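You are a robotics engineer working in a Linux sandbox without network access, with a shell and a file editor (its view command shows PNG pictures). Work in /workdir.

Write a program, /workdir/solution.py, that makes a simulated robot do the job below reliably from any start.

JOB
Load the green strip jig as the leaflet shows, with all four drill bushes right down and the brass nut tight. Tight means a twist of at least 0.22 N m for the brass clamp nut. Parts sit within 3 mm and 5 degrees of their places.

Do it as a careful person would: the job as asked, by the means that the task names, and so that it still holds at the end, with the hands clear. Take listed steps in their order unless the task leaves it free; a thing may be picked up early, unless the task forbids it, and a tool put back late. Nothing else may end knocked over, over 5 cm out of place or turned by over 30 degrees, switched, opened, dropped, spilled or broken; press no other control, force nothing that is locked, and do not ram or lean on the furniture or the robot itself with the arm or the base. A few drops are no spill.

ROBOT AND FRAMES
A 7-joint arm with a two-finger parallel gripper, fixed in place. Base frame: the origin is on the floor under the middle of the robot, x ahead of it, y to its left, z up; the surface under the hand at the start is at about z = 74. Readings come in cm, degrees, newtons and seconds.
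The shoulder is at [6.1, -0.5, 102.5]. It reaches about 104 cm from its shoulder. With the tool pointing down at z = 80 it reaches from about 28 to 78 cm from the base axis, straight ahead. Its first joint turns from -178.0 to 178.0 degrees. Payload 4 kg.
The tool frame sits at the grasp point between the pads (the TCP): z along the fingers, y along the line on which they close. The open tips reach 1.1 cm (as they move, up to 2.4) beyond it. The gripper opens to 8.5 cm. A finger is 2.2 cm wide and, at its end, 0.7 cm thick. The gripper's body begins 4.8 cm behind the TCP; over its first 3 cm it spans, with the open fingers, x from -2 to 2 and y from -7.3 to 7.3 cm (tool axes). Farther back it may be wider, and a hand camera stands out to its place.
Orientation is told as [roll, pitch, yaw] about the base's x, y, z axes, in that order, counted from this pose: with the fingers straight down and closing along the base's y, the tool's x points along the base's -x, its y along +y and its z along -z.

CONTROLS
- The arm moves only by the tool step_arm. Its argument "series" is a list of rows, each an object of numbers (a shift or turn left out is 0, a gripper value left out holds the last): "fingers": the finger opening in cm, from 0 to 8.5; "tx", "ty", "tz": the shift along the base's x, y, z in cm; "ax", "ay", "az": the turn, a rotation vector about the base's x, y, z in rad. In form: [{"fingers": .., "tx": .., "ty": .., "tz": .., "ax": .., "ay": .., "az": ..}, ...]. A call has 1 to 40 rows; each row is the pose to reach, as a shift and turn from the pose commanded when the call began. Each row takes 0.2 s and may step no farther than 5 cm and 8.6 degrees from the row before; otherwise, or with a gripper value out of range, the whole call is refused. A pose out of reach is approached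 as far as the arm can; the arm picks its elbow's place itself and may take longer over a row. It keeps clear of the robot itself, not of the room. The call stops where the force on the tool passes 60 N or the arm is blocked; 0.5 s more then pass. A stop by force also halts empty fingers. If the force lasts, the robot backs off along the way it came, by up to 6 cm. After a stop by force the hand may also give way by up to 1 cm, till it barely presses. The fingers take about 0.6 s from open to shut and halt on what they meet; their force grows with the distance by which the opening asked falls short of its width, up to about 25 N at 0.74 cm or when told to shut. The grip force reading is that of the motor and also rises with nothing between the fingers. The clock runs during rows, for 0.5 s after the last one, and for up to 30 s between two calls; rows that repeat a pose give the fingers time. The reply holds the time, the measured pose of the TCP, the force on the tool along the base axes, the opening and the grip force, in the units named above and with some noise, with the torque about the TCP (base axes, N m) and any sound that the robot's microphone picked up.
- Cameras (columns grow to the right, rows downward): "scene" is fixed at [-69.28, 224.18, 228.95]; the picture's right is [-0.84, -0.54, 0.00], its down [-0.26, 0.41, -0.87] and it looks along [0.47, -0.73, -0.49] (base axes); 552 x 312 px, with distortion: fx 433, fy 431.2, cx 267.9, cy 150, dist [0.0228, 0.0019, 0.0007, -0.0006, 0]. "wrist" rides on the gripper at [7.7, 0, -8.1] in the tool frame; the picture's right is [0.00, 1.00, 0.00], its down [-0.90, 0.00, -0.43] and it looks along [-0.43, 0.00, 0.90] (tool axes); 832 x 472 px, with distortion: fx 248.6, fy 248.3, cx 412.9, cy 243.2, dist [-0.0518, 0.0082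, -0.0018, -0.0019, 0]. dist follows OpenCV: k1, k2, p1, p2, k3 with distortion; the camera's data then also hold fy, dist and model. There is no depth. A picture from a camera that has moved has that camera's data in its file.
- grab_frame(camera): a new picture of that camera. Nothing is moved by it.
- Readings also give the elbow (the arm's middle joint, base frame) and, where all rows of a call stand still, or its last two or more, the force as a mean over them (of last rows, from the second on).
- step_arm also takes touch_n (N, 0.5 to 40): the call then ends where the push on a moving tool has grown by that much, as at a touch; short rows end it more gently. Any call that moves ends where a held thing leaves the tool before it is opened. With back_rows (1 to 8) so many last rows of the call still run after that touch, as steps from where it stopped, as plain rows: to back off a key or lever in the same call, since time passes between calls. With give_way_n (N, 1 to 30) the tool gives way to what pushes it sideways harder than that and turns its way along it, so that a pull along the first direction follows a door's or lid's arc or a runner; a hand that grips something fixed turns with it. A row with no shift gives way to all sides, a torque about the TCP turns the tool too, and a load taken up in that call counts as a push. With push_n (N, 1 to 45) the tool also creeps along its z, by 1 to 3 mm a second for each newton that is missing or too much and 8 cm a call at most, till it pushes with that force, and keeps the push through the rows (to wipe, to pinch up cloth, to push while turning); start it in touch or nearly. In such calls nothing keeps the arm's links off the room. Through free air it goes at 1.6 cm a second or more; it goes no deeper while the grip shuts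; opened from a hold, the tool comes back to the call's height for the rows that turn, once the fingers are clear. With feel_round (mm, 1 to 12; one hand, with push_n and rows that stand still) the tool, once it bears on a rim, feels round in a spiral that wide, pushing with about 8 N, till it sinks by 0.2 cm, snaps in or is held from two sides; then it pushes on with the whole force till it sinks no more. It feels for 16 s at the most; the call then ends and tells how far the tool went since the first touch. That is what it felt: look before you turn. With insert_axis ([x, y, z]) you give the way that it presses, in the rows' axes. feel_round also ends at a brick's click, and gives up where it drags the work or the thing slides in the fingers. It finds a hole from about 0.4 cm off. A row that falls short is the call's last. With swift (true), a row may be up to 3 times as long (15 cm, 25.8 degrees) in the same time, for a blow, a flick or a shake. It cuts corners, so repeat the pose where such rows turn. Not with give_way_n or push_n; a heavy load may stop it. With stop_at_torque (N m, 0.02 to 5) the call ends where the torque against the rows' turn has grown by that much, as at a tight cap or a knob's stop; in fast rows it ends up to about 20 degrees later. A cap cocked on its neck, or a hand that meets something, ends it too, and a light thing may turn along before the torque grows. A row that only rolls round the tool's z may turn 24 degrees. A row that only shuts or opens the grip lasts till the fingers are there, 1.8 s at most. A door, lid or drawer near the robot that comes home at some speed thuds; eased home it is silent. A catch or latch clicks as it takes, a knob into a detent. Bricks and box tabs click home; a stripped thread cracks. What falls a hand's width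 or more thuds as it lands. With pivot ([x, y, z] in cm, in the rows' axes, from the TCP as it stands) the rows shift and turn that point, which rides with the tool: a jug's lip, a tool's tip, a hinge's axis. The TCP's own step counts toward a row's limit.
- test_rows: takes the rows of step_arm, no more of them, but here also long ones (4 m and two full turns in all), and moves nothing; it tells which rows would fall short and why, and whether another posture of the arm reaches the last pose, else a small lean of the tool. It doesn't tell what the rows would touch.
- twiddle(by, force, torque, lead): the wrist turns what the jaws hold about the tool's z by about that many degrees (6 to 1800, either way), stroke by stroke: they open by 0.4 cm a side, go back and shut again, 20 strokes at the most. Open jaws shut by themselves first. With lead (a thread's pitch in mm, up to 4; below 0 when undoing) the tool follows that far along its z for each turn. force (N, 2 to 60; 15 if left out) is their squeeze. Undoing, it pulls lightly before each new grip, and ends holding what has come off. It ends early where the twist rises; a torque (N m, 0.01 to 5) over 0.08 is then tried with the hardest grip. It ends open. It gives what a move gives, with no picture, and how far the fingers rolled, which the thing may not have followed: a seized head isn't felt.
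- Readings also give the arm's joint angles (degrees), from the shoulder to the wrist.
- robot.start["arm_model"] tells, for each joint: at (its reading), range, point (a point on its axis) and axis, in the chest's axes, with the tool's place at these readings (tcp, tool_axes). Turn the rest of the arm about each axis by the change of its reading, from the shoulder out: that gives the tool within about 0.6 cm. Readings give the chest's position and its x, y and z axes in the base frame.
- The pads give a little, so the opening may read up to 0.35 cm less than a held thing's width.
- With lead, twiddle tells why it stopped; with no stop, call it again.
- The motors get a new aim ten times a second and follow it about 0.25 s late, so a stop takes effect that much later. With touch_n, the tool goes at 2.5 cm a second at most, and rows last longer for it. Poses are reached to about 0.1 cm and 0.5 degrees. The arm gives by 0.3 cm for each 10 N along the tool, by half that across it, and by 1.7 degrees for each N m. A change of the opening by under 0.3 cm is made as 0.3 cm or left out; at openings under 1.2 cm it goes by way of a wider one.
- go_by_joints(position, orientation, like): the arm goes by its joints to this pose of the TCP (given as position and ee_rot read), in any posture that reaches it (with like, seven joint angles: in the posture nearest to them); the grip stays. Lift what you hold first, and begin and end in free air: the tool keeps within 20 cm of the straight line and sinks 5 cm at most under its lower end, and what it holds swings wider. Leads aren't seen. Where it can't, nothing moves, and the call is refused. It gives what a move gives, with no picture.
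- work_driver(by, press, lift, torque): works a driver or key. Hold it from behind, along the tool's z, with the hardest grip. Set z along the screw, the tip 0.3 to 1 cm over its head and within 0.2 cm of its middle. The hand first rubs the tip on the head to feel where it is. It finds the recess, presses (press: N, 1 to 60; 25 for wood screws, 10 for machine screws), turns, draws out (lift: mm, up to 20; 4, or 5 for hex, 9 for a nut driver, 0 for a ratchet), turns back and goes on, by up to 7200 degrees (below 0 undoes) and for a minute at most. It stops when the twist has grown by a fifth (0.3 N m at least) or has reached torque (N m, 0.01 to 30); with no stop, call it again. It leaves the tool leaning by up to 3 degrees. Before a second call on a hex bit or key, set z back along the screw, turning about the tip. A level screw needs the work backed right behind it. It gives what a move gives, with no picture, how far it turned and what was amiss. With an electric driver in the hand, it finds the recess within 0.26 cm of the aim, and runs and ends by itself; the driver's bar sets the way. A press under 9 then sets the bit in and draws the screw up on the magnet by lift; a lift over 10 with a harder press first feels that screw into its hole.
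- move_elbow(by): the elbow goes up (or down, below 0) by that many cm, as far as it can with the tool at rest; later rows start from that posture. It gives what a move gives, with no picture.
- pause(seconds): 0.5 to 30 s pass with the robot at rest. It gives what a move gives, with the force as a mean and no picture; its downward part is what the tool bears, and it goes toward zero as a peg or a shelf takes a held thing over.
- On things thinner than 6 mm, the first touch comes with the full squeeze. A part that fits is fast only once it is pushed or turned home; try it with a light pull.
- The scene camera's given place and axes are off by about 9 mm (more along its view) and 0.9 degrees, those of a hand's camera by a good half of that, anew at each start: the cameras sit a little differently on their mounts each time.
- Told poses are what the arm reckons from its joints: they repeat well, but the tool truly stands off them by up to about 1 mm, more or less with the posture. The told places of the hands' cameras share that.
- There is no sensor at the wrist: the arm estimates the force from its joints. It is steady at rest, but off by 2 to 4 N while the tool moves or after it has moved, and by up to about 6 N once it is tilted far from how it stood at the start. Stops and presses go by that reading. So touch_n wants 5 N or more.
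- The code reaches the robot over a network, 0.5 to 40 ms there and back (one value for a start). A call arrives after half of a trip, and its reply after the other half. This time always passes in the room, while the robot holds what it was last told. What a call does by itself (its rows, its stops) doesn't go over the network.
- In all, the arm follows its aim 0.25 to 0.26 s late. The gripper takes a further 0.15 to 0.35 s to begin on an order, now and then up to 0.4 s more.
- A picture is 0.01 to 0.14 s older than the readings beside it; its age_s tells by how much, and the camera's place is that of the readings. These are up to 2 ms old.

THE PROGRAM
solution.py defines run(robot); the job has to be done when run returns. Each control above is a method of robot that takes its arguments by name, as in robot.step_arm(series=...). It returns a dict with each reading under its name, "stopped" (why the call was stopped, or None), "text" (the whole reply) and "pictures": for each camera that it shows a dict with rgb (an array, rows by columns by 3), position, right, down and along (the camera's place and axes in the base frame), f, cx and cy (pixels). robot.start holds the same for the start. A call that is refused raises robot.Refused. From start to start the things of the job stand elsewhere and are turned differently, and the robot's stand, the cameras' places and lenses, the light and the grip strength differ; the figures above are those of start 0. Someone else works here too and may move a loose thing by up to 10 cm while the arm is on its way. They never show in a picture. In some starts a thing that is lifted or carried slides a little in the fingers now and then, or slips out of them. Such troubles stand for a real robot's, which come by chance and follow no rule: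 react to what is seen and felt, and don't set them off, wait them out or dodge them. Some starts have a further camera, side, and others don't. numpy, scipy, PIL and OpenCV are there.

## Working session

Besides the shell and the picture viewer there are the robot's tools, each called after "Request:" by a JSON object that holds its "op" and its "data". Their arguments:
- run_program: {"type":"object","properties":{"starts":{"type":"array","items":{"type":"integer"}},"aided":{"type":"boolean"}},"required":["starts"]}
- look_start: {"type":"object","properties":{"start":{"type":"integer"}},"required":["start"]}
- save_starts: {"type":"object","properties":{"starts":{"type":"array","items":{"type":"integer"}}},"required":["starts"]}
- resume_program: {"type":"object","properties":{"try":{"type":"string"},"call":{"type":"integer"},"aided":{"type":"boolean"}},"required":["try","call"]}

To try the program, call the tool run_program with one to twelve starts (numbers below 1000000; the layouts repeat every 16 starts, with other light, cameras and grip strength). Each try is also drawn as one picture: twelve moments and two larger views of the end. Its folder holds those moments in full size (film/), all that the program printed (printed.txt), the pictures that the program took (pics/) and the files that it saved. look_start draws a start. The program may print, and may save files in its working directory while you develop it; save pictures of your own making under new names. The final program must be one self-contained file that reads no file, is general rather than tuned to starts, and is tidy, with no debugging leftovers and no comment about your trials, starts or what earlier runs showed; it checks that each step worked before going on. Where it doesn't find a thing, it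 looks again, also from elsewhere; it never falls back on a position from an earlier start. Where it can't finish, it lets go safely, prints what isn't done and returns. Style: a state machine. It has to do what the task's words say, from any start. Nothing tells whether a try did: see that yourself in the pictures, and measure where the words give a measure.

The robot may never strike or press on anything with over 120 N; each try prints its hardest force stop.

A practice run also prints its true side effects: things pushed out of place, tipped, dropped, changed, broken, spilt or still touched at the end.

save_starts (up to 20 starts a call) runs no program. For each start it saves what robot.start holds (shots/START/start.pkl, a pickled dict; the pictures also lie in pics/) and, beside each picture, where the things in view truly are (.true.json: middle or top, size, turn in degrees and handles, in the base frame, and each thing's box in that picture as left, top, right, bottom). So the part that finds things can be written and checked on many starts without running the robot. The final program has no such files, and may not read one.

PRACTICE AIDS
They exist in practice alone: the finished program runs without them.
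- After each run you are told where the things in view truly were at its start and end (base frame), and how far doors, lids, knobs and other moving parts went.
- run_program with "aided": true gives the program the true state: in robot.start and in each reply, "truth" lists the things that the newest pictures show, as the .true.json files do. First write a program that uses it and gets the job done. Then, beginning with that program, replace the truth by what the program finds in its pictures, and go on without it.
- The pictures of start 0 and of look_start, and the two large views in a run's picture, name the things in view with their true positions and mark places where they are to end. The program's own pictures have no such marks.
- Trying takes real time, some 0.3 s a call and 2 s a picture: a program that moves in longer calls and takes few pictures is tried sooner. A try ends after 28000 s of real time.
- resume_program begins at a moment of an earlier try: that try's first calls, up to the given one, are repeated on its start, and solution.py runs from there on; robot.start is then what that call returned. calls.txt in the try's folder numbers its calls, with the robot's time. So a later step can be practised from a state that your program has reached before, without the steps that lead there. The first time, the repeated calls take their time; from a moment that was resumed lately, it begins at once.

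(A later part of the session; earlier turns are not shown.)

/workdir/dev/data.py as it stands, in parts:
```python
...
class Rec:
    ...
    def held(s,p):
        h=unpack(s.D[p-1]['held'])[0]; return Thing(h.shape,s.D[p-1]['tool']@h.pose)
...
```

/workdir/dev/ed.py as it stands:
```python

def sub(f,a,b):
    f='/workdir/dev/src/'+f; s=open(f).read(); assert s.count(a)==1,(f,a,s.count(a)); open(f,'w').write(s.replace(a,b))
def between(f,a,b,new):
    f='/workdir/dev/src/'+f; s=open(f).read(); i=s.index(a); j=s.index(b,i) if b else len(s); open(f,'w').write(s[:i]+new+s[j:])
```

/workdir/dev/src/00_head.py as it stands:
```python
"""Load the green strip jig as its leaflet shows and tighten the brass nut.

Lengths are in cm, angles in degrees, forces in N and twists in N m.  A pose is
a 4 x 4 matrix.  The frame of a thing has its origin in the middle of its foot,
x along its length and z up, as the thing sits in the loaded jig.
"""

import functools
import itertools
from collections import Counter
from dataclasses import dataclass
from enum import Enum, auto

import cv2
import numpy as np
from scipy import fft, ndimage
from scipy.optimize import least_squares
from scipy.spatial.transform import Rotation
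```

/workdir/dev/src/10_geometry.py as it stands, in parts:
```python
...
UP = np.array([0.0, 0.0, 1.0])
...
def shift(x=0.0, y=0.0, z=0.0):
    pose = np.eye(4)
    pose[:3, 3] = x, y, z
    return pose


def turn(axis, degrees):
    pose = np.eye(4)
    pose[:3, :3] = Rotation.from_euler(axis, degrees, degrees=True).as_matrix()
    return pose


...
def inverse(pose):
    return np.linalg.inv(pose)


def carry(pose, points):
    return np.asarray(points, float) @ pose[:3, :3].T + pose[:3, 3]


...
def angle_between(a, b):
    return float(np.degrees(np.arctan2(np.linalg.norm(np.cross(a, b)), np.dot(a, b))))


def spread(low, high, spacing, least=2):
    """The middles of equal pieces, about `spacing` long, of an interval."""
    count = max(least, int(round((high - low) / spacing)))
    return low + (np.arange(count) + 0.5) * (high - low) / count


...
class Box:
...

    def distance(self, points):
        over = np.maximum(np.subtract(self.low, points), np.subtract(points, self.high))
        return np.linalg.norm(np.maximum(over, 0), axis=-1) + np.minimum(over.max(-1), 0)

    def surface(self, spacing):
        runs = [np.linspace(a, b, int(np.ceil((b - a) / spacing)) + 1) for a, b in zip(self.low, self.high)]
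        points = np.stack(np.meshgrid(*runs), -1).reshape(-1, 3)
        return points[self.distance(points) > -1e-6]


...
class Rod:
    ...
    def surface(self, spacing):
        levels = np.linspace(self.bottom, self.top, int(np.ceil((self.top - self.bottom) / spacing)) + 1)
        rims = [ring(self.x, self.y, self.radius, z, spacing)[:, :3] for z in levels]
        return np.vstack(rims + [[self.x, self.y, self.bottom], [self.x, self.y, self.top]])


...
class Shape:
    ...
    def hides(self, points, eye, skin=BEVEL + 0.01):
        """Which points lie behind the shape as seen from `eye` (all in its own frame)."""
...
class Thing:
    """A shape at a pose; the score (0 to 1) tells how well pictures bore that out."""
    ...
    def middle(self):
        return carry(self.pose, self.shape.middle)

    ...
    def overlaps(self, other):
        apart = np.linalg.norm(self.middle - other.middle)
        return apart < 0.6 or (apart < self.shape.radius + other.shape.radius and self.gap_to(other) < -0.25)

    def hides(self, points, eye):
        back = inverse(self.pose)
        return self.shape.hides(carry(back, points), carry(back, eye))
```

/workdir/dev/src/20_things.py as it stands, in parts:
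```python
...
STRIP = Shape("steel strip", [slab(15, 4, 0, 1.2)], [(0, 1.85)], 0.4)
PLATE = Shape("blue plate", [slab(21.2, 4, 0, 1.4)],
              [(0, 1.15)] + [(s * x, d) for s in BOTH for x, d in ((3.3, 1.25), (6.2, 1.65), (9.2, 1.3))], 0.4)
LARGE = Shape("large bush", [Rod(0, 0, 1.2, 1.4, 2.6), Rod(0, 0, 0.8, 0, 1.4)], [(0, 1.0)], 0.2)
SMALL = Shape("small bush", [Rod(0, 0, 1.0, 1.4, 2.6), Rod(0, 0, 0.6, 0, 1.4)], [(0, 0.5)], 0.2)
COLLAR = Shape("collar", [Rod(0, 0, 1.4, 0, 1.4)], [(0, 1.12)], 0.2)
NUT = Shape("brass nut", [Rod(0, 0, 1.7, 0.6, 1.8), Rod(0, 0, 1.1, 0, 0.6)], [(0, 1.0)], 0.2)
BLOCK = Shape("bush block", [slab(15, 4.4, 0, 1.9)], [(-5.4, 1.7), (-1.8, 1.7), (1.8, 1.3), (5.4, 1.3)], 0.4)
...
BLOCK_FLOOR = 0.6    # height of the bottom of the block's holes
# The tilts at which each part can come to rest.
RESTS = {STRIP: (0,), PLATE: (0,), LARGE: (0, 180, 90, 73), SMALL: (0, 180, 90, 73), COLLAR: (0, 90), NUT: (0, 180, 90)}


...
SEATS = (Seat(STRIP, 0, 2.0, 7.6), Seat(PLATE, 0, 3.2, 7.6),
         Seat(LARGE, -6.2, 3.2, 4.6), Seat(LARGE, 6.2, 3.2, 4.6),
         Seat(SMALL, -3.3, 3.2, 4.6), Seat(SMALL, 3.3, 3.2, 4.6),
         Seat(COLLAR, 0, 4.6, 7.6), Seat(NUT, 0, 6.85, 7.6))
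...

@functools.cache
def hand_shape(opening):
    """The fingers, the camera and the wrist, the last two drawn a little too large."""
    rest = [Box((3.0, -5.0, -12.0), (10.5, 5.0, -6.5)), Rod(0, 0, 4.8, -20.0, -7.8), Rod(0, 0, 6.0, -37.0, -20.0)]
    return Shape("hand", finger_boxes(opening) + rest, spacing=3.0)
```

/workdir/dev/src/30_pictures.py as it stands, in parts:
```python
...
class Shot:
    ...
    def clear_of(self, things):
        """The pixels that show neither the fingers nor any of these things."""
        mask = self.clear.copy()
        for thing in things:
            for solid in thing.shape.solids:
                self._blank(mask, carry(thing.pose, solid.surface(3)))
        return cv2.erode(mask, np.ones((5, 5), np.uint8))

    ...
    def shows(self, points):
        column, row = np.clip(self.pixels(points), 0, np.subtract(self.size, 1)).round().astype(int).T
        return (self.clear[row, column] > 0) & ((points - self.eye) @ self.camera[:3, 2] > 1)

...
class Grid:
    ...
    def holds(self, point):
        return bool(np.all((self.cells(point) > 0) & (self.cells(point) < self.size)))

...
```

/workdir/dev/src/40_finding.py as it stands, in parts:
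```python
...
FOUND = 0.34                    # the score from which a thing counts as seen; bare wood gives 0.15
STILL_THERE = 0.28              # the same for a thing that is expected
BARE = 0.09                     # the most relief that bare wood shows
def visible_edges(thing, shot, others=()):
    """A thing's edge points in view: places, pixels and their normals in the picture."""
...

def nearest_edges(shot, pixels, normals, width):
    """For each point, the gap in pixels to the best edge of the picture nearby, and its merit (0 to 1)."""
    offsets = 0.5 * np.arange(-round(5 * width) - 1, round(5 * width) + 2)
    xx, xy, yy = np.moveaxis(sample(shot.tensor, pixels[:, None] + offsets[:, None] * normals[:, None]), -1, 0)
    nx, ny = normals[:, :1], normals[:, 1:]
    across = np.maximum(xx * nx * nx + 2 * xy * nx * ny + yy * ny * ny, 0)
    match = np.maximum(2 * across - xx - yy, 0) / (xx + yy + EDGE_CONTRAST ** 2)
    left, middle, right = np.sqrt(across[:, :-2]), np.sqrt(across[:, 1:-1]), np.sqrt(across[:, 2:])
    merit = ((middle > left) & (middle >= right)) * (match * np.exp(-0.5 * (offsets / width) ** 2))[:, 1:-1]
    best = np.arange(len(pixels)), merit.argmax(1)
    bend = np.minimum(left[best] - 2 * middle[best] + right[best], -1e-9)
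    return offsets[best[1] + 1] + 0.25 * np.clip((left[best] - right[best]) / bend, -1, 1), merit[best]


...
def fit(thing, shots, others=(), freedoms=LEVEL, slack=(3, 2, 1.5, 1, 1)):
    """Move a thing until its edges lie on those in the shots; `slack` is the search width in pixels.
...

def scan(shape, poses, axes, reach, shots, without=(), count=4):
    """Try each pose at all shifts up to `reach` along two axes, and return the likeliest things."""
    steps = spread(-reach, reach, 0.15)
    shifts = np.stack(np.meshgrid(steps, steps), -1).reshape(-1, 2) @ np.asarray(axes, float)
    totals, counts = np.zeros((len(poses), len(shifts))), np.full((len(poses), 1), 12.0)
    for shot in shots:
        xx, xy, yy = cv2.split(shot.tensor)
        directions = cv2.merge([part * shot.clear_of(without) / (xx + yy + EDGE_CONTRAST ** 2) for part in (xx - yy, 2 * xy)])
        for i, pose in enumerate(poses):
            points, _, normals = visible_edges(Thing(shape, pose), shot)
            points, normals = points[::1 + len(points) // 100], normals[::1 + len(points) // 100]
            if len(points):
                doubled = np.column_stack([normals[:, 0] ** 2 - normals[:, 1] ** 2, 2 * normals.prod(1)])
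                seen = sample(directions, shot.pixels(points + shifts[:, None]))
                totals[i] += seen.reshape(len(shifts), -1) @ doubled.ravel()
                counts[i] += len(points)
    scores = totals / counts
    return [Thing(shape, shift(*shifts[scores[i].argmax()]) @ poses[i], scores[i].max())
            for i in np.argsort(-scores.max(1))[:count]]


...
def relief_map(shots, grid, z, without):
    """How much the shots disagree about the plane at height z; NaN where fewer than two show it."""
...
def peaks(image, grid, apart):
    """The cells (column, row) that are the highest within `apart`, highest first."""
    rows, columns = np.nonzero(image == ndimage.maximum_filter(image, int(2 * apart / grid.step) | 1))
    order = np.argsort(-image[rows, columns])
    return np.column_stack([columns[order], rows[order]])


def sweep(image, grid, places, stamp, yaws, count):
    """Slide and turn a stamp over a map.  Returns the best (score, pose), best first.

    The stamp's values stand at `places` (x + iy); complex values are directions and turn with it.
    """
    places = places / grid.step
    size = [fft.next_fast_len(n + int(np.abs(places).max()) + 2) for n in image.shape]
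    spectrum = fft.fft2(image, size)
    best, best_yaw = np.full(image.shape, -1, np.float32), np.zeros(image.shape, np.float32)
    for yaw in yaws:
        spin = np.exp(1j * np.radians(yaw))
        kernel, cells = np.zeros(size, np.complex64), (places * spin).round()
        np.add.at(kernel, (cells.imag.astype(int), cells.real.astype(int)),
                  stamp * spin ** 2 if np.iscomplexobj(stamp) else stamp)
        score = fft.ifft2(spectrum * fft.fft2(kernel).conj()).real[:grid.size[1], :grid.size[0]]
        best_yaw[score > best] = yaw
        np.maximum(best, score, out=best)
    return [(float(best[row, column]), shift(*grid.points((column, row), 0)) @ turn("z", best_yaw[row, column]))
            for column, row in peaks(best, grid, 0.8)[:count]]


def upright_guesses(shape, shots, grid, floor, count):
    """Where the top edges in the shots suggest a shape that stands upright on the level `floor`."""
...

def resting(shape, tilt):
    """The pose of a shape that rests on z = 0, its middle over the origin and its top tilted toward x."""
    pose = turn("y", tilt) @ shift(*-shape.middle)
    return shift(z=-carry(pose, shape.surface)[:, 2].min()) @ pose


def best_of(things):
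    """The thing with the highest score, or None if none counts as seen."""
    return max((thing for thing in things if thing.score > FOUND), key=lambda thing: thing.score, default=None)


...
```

```bash
cd /workdir; cat > solution.py <<'E'
import numpy as np
def run(robot):
    def stroke(by):
        robot.step_arm(series=[{"fingers": 0}] * 3)
        a = robot.step_arm(series=[dict(az=-np.radians(by * k / 2)) for k in (1, 2)])
        b = robot.step_arm(series=[{"fingers": 4.0}] * 3)
        y = [t["yaw"] for t in robot.grab_frame(camera="wrist")["truth"] if "nut" in t["name"]]
        return f"{a['joint angles'][6]:.0f}:{a['ft_torque'][2] - b['ft_torque'][2]:.2f}w{a['grip_width']}y{y[0] if y else ''}"
    print(" ".join(stroke(6) for _ in range(18)))
    print(" ".join(stroke(-6) for _ in range(12)))
    robot.step_arm(series=[{"fingers": 5}] * 3)
    robot.step_arm(series=[{"tz": 3}])
E
```

```text
(no output)
```

Request:
{"op": "resume_program", "data": {"try": "013_start15", "call": 259, "aided": true}}

```text
start 15: the program ran to its end; ended at 838 s after 122 calls; force stops 0; side effects: none; picture: runs/015_start15/film.png
truly, at the start (base frame, cm): steel wear strip middle [56.1, 40.5, 74.6], turned 5.0 degrees; blue bush plate middle [41.1, 18.9, 74.7], turned -42.0 degrees; large drill bush middle [72.2, 3.2, 75.3], turned 22.0 degrees; large drill bush middle [71.3, -8.2, 75.9], turned -83.0 degrees; small drill bush middle [53.1, -10.7, 75.3], turned 105.0 degrees; small drill bush middle [64.6, -24.4, 75.3], turned 106.0 degrees; clamp collar middle [51.6, -1.6, 74.7], turned -12.0 degrees; brass clamp nut middle [47.8, -27.8, 74.9], turned 20.0 degrees
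truly, at the end (base frame, cm): steel wear strip middle [61.0, 10.0, 76.6], turned -90.0 degrees; blue bush plate middle [61.0, 10.0, 77.9], turned -90.0 degrees; large drill bush middle [61.0, 16.2, 78.6], turned 97.0 degrees; large drill bush middle [61.0, 3.8, 78.6], turned -45.0 degrees; small drill bush middle [60.9, 6.6, 78.6], turned 179.0 degrees; small drill bush middle [61.0, 13.3, 78.6], turned -150.0 degrees; clamp collar middle [61.0, 10.0, 79.3], turned 78.0 degrees; brass clamp nut middle [61.0, 10.0, 80.9], turned 163.0 degrees; drill bush block middle [71.5, -9.9, 74.9], turned -83.0 degrees; leaflet middle [89.8, 3.1, 87.3], turned -82.0 degrees
66:0.13w3.39y124.0 61:0.07w3.36y124.0 56:0.40w3.28y123.0 52:0.36w3.36y123.0 46:0.23w3.39y123.0 41:0.10w3.39y123.0 36:0.12w3.36y123.0 31:0.09w3.28y123.0 26:0.37w3.33y121.0 21:0.33w3.36y121.0 16:0.22w3.39y121.0 11:0.12w3.36y120.0 6:0.02w3.33y120.0 2:0.40w3.33y120.0 -4:0.45w3.36y120.0 -9:0.22w3.39y120.0 -14:0.08w3.36y120.0 -19:0.07w3.33y120.0
-14:-0.43w3.36y120.0 -10:-0.18w3.39y121.0 -4:-0.05w3.39y121.0 1:-0.08w3.33y121.0 5:-0.41w3.28y121.0 10:-0.03w3.28y127.0 15:-0.11w3.33y133.0 21:-0.12w3.33y139.0 26:-0.02w3.33y145.0 30:-0.11w3.33y151.0 36:0.00w3.33y157.0 41:-0.03w3.33y163.0
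```

```bash
cd /workdir/dev
cat > src/50_scene.py <<'E'

# ---------------------------------------------------------------- what stands on the bench

class Scene:
    def __init__(self, bench, jig, leaflet):
        self.bench, self.jig, self.leaflet = bench, jig, leaflet
        self.seated = {}    # the part in each filled seat of the jig
        self.loose = []     # the other parts, and the block

    @property
    def fixed(self):
        return [self.leaflet, self.jig, *self.seated.values()]

    @property
    def things(self):
        return self.fixed + self.loose

    @property
    def empty_seats(self):
        return [seat for seat in SEATS if seat not in self.seated]

    def others(self, thing):
        return [other for other in self.things if other is not thing]

    def place_of(self, seat):
        return self.jig.pose @ shift(seat.along, 0, seat.foot)

    def wanted(self, shape):
        return 1 if shape is BLOCK else sum(seat.shape is shape for seat in self.empty_seats)

    def loose_of(self, shape):
        """The best seen things of a shape, no more than the job wants."""
        alike = [thing for thing in self.loose if thing.shape is shape]
        return sorted(alike, key=lambda thing: -thing.score)[:self.wanted(shape)]

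    def missing(self):
        return [shape for shape in RESTS if len(self.loose_of(shape)) < self.wanted(shape)]

    def update(self, shots, grid):
        """Find anew the loose things that these shots show within the grid."""
        shown = [thing for thing in self.loose if grid.holds(thing.middle) and self._shown(thing, shots)]
        self.loose = [thing for thing in self.loose if thing not in shown]
        guesses = [thing for thing in shown if not thing.shape.round]
        for shape in filter(self.wanted, (PLATE, BLOCK, STRIP)):
            guesses += upright_guesses(shape, shots, grid, self.bench, 2)
        self._admit(self._fit(guesses, shots), shots)
        for block in self.loose_of(BLOCK):
            guesses = [Thing(shape, block.pose @ shift(x, 0, BLOCK_FLOOR)) for shape in filter(self.wanted, (LARGE, SMALL))
                       for x, diameter in BLOCK.holes if diameter > 2 * shape.solids[1].radius]
            self._admit(self._fit(guesses, shots, [block]), shots, [block])
        doubtful = self._find_round(shots, grid, [thing for thing in shown if thing.shape.round])
        if self.missing():
            self._find_on_top(shots, grid, doubtful)

    def confirm(self, shot, near):
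        """Refit the loose things round a point to one shot; False if one of them is not there."""
        all_there = True
        for thing in self.loose:
            if thing.distance(near) < 12 and self._shown(thing, [shot]):
                seen = fit(thing, [shot], self.others(thing))
                all_there &= seen.score > STILL_THERE
                if seen.score > FOUND and thing.distance(near) < 3:
                    thing.pose = seen.pose
        return all_there

    def clearance(self, tool, opening, obstacles, held=None, floor=0.0):
        """The least gap from the hand, and what it holds, to the obstacles and to a level above the bench."""
        moving = [Thing(hand_shape(round(opening, 1)), tool)] + ([Thing(held.shape, tool @ held.pose)] if held else [])
        points = np.vstack([thing.surface for thing in obstacles])
        points = points[np.linalg.norm(points - carry(tool, (0, 0, -9)), axis=1) < 23]
        return min(min(thing.distance(points).min(initial=10), thing.surface[:, 2].min() - self.bench - floor)
                   for thing in moving)

    def _find_round(self, shots, grid, guesses):
        """Take on the round parts on the bench, however they rest.  Returns all that was tried."""
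        shapes = [shape for shape in RESTS if shape.round and self.wanted(shape)]
        for shape in shapes:
            standing = upright_guesses(shape, shots, grid, self.bench, 5)
            guesses = guesses + standing + [thing.upside_down() for thing in standing if 180 in RESTS[shape]]
        fitted = self._fit(guesses, shots)
        self._admit(fitted, shots, least=SURE)
        for point in lumps(shots, grid, self.bench, self.things):
            fitted += self._fit(resting_guesses(shapes, point, shots, self.things), shots)
        self._admit(fitted, shots)
        return fitted

    def _find_on_top(self, shots, grid, doubtful):
        """Look for missing parts that lean on other things, lie on them or stick in them."""
        shapes, shots = self.missing(), [without_edges(shot, self.things) for shot in shots]
        holders = [thing for thing in self.others(self.leaflet) if not thing.shape.round]
        guesses = []
        for holder in holders:
            low, high = holder.shape.solids[0].low, holder.shape.solids[0].high
            for x, y in itertools.product(spread(low[0], high[0], 3.3), spread(low[1], high[1], 3.3)):
                point = carry(holder.pose, (x, y, high[2]))
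                if grid.holds(point):
                    guesses += resting_guesses([shape for shape in shapes if shape.round], point, shots)
        guesses = sorted(guesses, key=lambda thing: -thing.score)[:24]
        guesses += sorted((thing for thing in doubtful if thing.shape in shapes), key=lambda thing: -thing.score)[:8]
        guesses += [Thing(seat.shape, self.place_of(seat)) for seat in self.empty_seats if seat.shape in shapes]
        for shape, lift in itertools.product([shape for shape in shapes if not shape.round], np.arange(0, 4, 0.6)):
            guesses += upright_guesses(shape, shots, grid, self.bench + lift, 2)
        fitted = self._fit(guesses, shots, holders)
        for thing in fitted[:]:
            askew = fit(thing, shots, self.things, np.eye(6), (6, 4, 3, 3, 2, 2, 1.5, 1, 1))
            if askew.score > thing.score + 0.04:
                fitted.append(askew)
        self._admit(fitted, shots, holders)

    def _shown(self, thing, shots):
        points = thing.surface[thing.surface[:, 2] > thing.middle[2]]
        hiders = [other for other in self.others(thing) if not other.shape.round]
        shares = [np.mean(shot.shows(points) & ~np.any([other.hides(points, shot.eye) for other in hiders], axis=0))
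                  for shot in shots if angle_between(shot.eye - thing.middle, UP) < 55]
        return max(shares, default=0) > 0.6

    def _has_room(self, thing, holders):
        return not any(thing.overlaps(other) for other in self.things if other not in holders)

    def _fit(self, guesses, shots, holders=()):
        return [fit(guess, shots, self.things) for guess in guesses if self._has_room(guess, holders)]

    def _admit(self, fitted, shots, holders=(), least=FOUND):
        """Take on the fitted things that are seen, the best first."""
        for thing in sorted(fitted, key=lambda thing: -thing.score):
            if thing.score > least and self._has_room(thing, holders) and self._shown(thing, shots):
                self.loose.append(thing)

E
python3 - <<'E'
from ed import *
sub('00_head.py','import functools\n','import contextlib\nimport copy\nimport functools\n')
sub('10_geometry.py','''    def distance(self, points):
        return self.shape.distance(carry(inverse(self.pose), points))
''','''    def upside_down(self):
        return Thing(self.shape, self.pose @ shift(z=self.shape.height) @ turn("x", 180))

    def distance(self, points):
        return self.shape.distance(carry(inverse(self.pose), points))
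''')
sub('20_things.py','''RESTS = {STRIP: (0,), PLATE: (0,), LARGE: (0, 180, 90, 73), SMALL: (0, 180, 90, 73), COLLAR: (0, 90), NUT: (0, 180, 90)}''',
'''RESTS = {STRIP: (0,), PLATE: (0,), LARGE: (0, 180, 90, 73), SMALL: (0, 180, 90, 73),
         COLLAR: (0, 90), NUT: (0, 180, 90, 45)}''')
sub('40_finding.py','''STILL_THERE =''','''SURE = 0.5                      # the score from which no other reading of the edges is tried
STILL_THERE =''')
sub('40_finding.py','''def nearest_edges(''','''def without_edges(shot, things):
    """A copy of a shot with the edges of known things rubbed out."""
    known = np.zeros(shot.size[::-1], np.uint8)
    for thing in things:
        _, pixels, normals = visible_edges(thing, shot, things)
        run = 2.5 * normals[:, ::-1] * (1, -1)
        cv2.polylines(known, np.stack([pixels - run, pixels + run], 1).round().astype(np.int32), False, 1, 2)
    rest = copy.copy(shot)
    rest.tensor = shot.tensor * (known == 0)[..., None]
    return rest


def nearest_edges(''')
sub('40_finding.py','''        directions = cv2.merge([part * shot.clear_of(without) / (xx + yy + EDGE_CONTRAST ** 2) for part in (xx - yy, 2 * xy)])
        for i, pose in enumerate(poses):
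            points, _, normals = visible_edges(Thing(shape, pose), shot)''','''        scale = shot.clear_of(without) / (xx + yy + EDGE_CONTRAST ** 2)
        directions = cv2.merge([(xx - yy) * scale, 2 * xy * scale])
        for i, thing in enumerate(things):
            points, _, normals = visible_edges(thing, shot)''')
sub('40_finding.py','''def scan(shape, poses, axes, reach, shots, without=(), count=4):
    """Try each pose at all shifts up to `reach` along two axes, and return the likeliest things."""''','''def scan(things, axes, reach, shots, without=(), count=4):
    """Try each thing at all shifts up to `reach` along two axes, and return the likeliest."""''')
sub('40_finding.py','''np.zeros((len(poses), len(shifts))), np.full((len(poses), 1), 12.0)''','''np.zeros((len(things), len(shifts))), np.full((len(things), 1), 12.0)''')
sub('40_finding.py','''Thing(shape, shift(*shifts[scores[i].argmax()]) @ poses[i], scores[i].max())''','''Thing(things[i].shape, shift(*shifts[scores[i].argmax()]) @ things[i].pose, scores[i].max())''')
sub('40_finding.py','''def sweep(''','''def lumps(shots, grid, z, known):
    """The points of the plane at height z where something stands that is not known."""
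    raised = np.clip(np.nan_to_num(relief_map(shots, grid, z, known)) - BARE, 0, BARE) / BARE
    image = cv2.GaussianBlur(raised, (0, 0), 0.7 / grid.step) - cv2.GaussianBlur(raised, (0, 0), 3 / grid.step)
    return [grid.points((column, row), z) for column, row in peaks(image, grid, 1.5)[:12] if image[row, column] > 0.2]


def sweep(''')
sub('40_finding.py','''def best_of(''','''def resting_guesses(shapes, point, shots, without=()):
    """The likeliest ways in which round shapes rest on the level of a point, near that point."""
    near = [shot for shot in shots if shot.shows(point[None] + UP)[0]]
    near = sorted(near, key=lambda shot: np.linalg.norm(shot.eye - point))[:4]
    things = [Thing(shape, shift(*point) @ turn("z", yaw) @ resting(shape, tilt)) for shape in shapes
              for tilt in RESTS[shape] for yaw in (range(0, 360, 15) if tilt % 180 else [0])]
    return scan(things, np.eye(3)[:2], 1.8, near, without, 12)


def best_of(''')
sub('40_finding.py','''def resting(shape, tilt):''','''@functools.cache
def resting(shape, tilt):''')
E
cat t8.py
```

```text
from data import *
SC={}
for run in (sys.argv[1:] or SETS):
    S,b,T=loadset(run); t0=time.time()
    jig=find_jig(S[:3],b); leaf=find_leaflet(S[:3],b,bearing(jig.middle)); j0=jig.score; jig=fit(jig,S[:15])
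    sc=Scene(b,jig,leaf); sc.update(S[3:13],area_under(S[3:13],22,0.125)); SC[run]=(sc.bench,sc.jig.pose,sc.leaflet.pose,[(t.shape.name,t.pose) for t in sc.loose])
    out=[]
    for t in sc.loose:
        tr=[x for x in T if NAME.get(x['name']) is t.shape and np.linalg.norm(t.middle-x['centre'])<0.6 and abs(x['tilt']-t.tilt)<8]
        out.append(f"{t.shape.name.split()[0 if 'bush' in t.shape.name else -1]}:{t.score:.2f}"+('' if tr else f' FALSE{t.middle.round(1)} {t.tilt:.0f}')+(f'/{t.tilt:.0f}' if t.tilt>5 else ''))
    print(run,f'{time.time()-t0:.0f}s jig {j0:.2f} {jig.score:.2f} leaf {leaf.score:.2f}',len(sc.loose),*out,[m.name for m in sc.missing()])
if len(sys.argv)==1: pickle.dump(SC,open('scenes.pkl','wb'))
```

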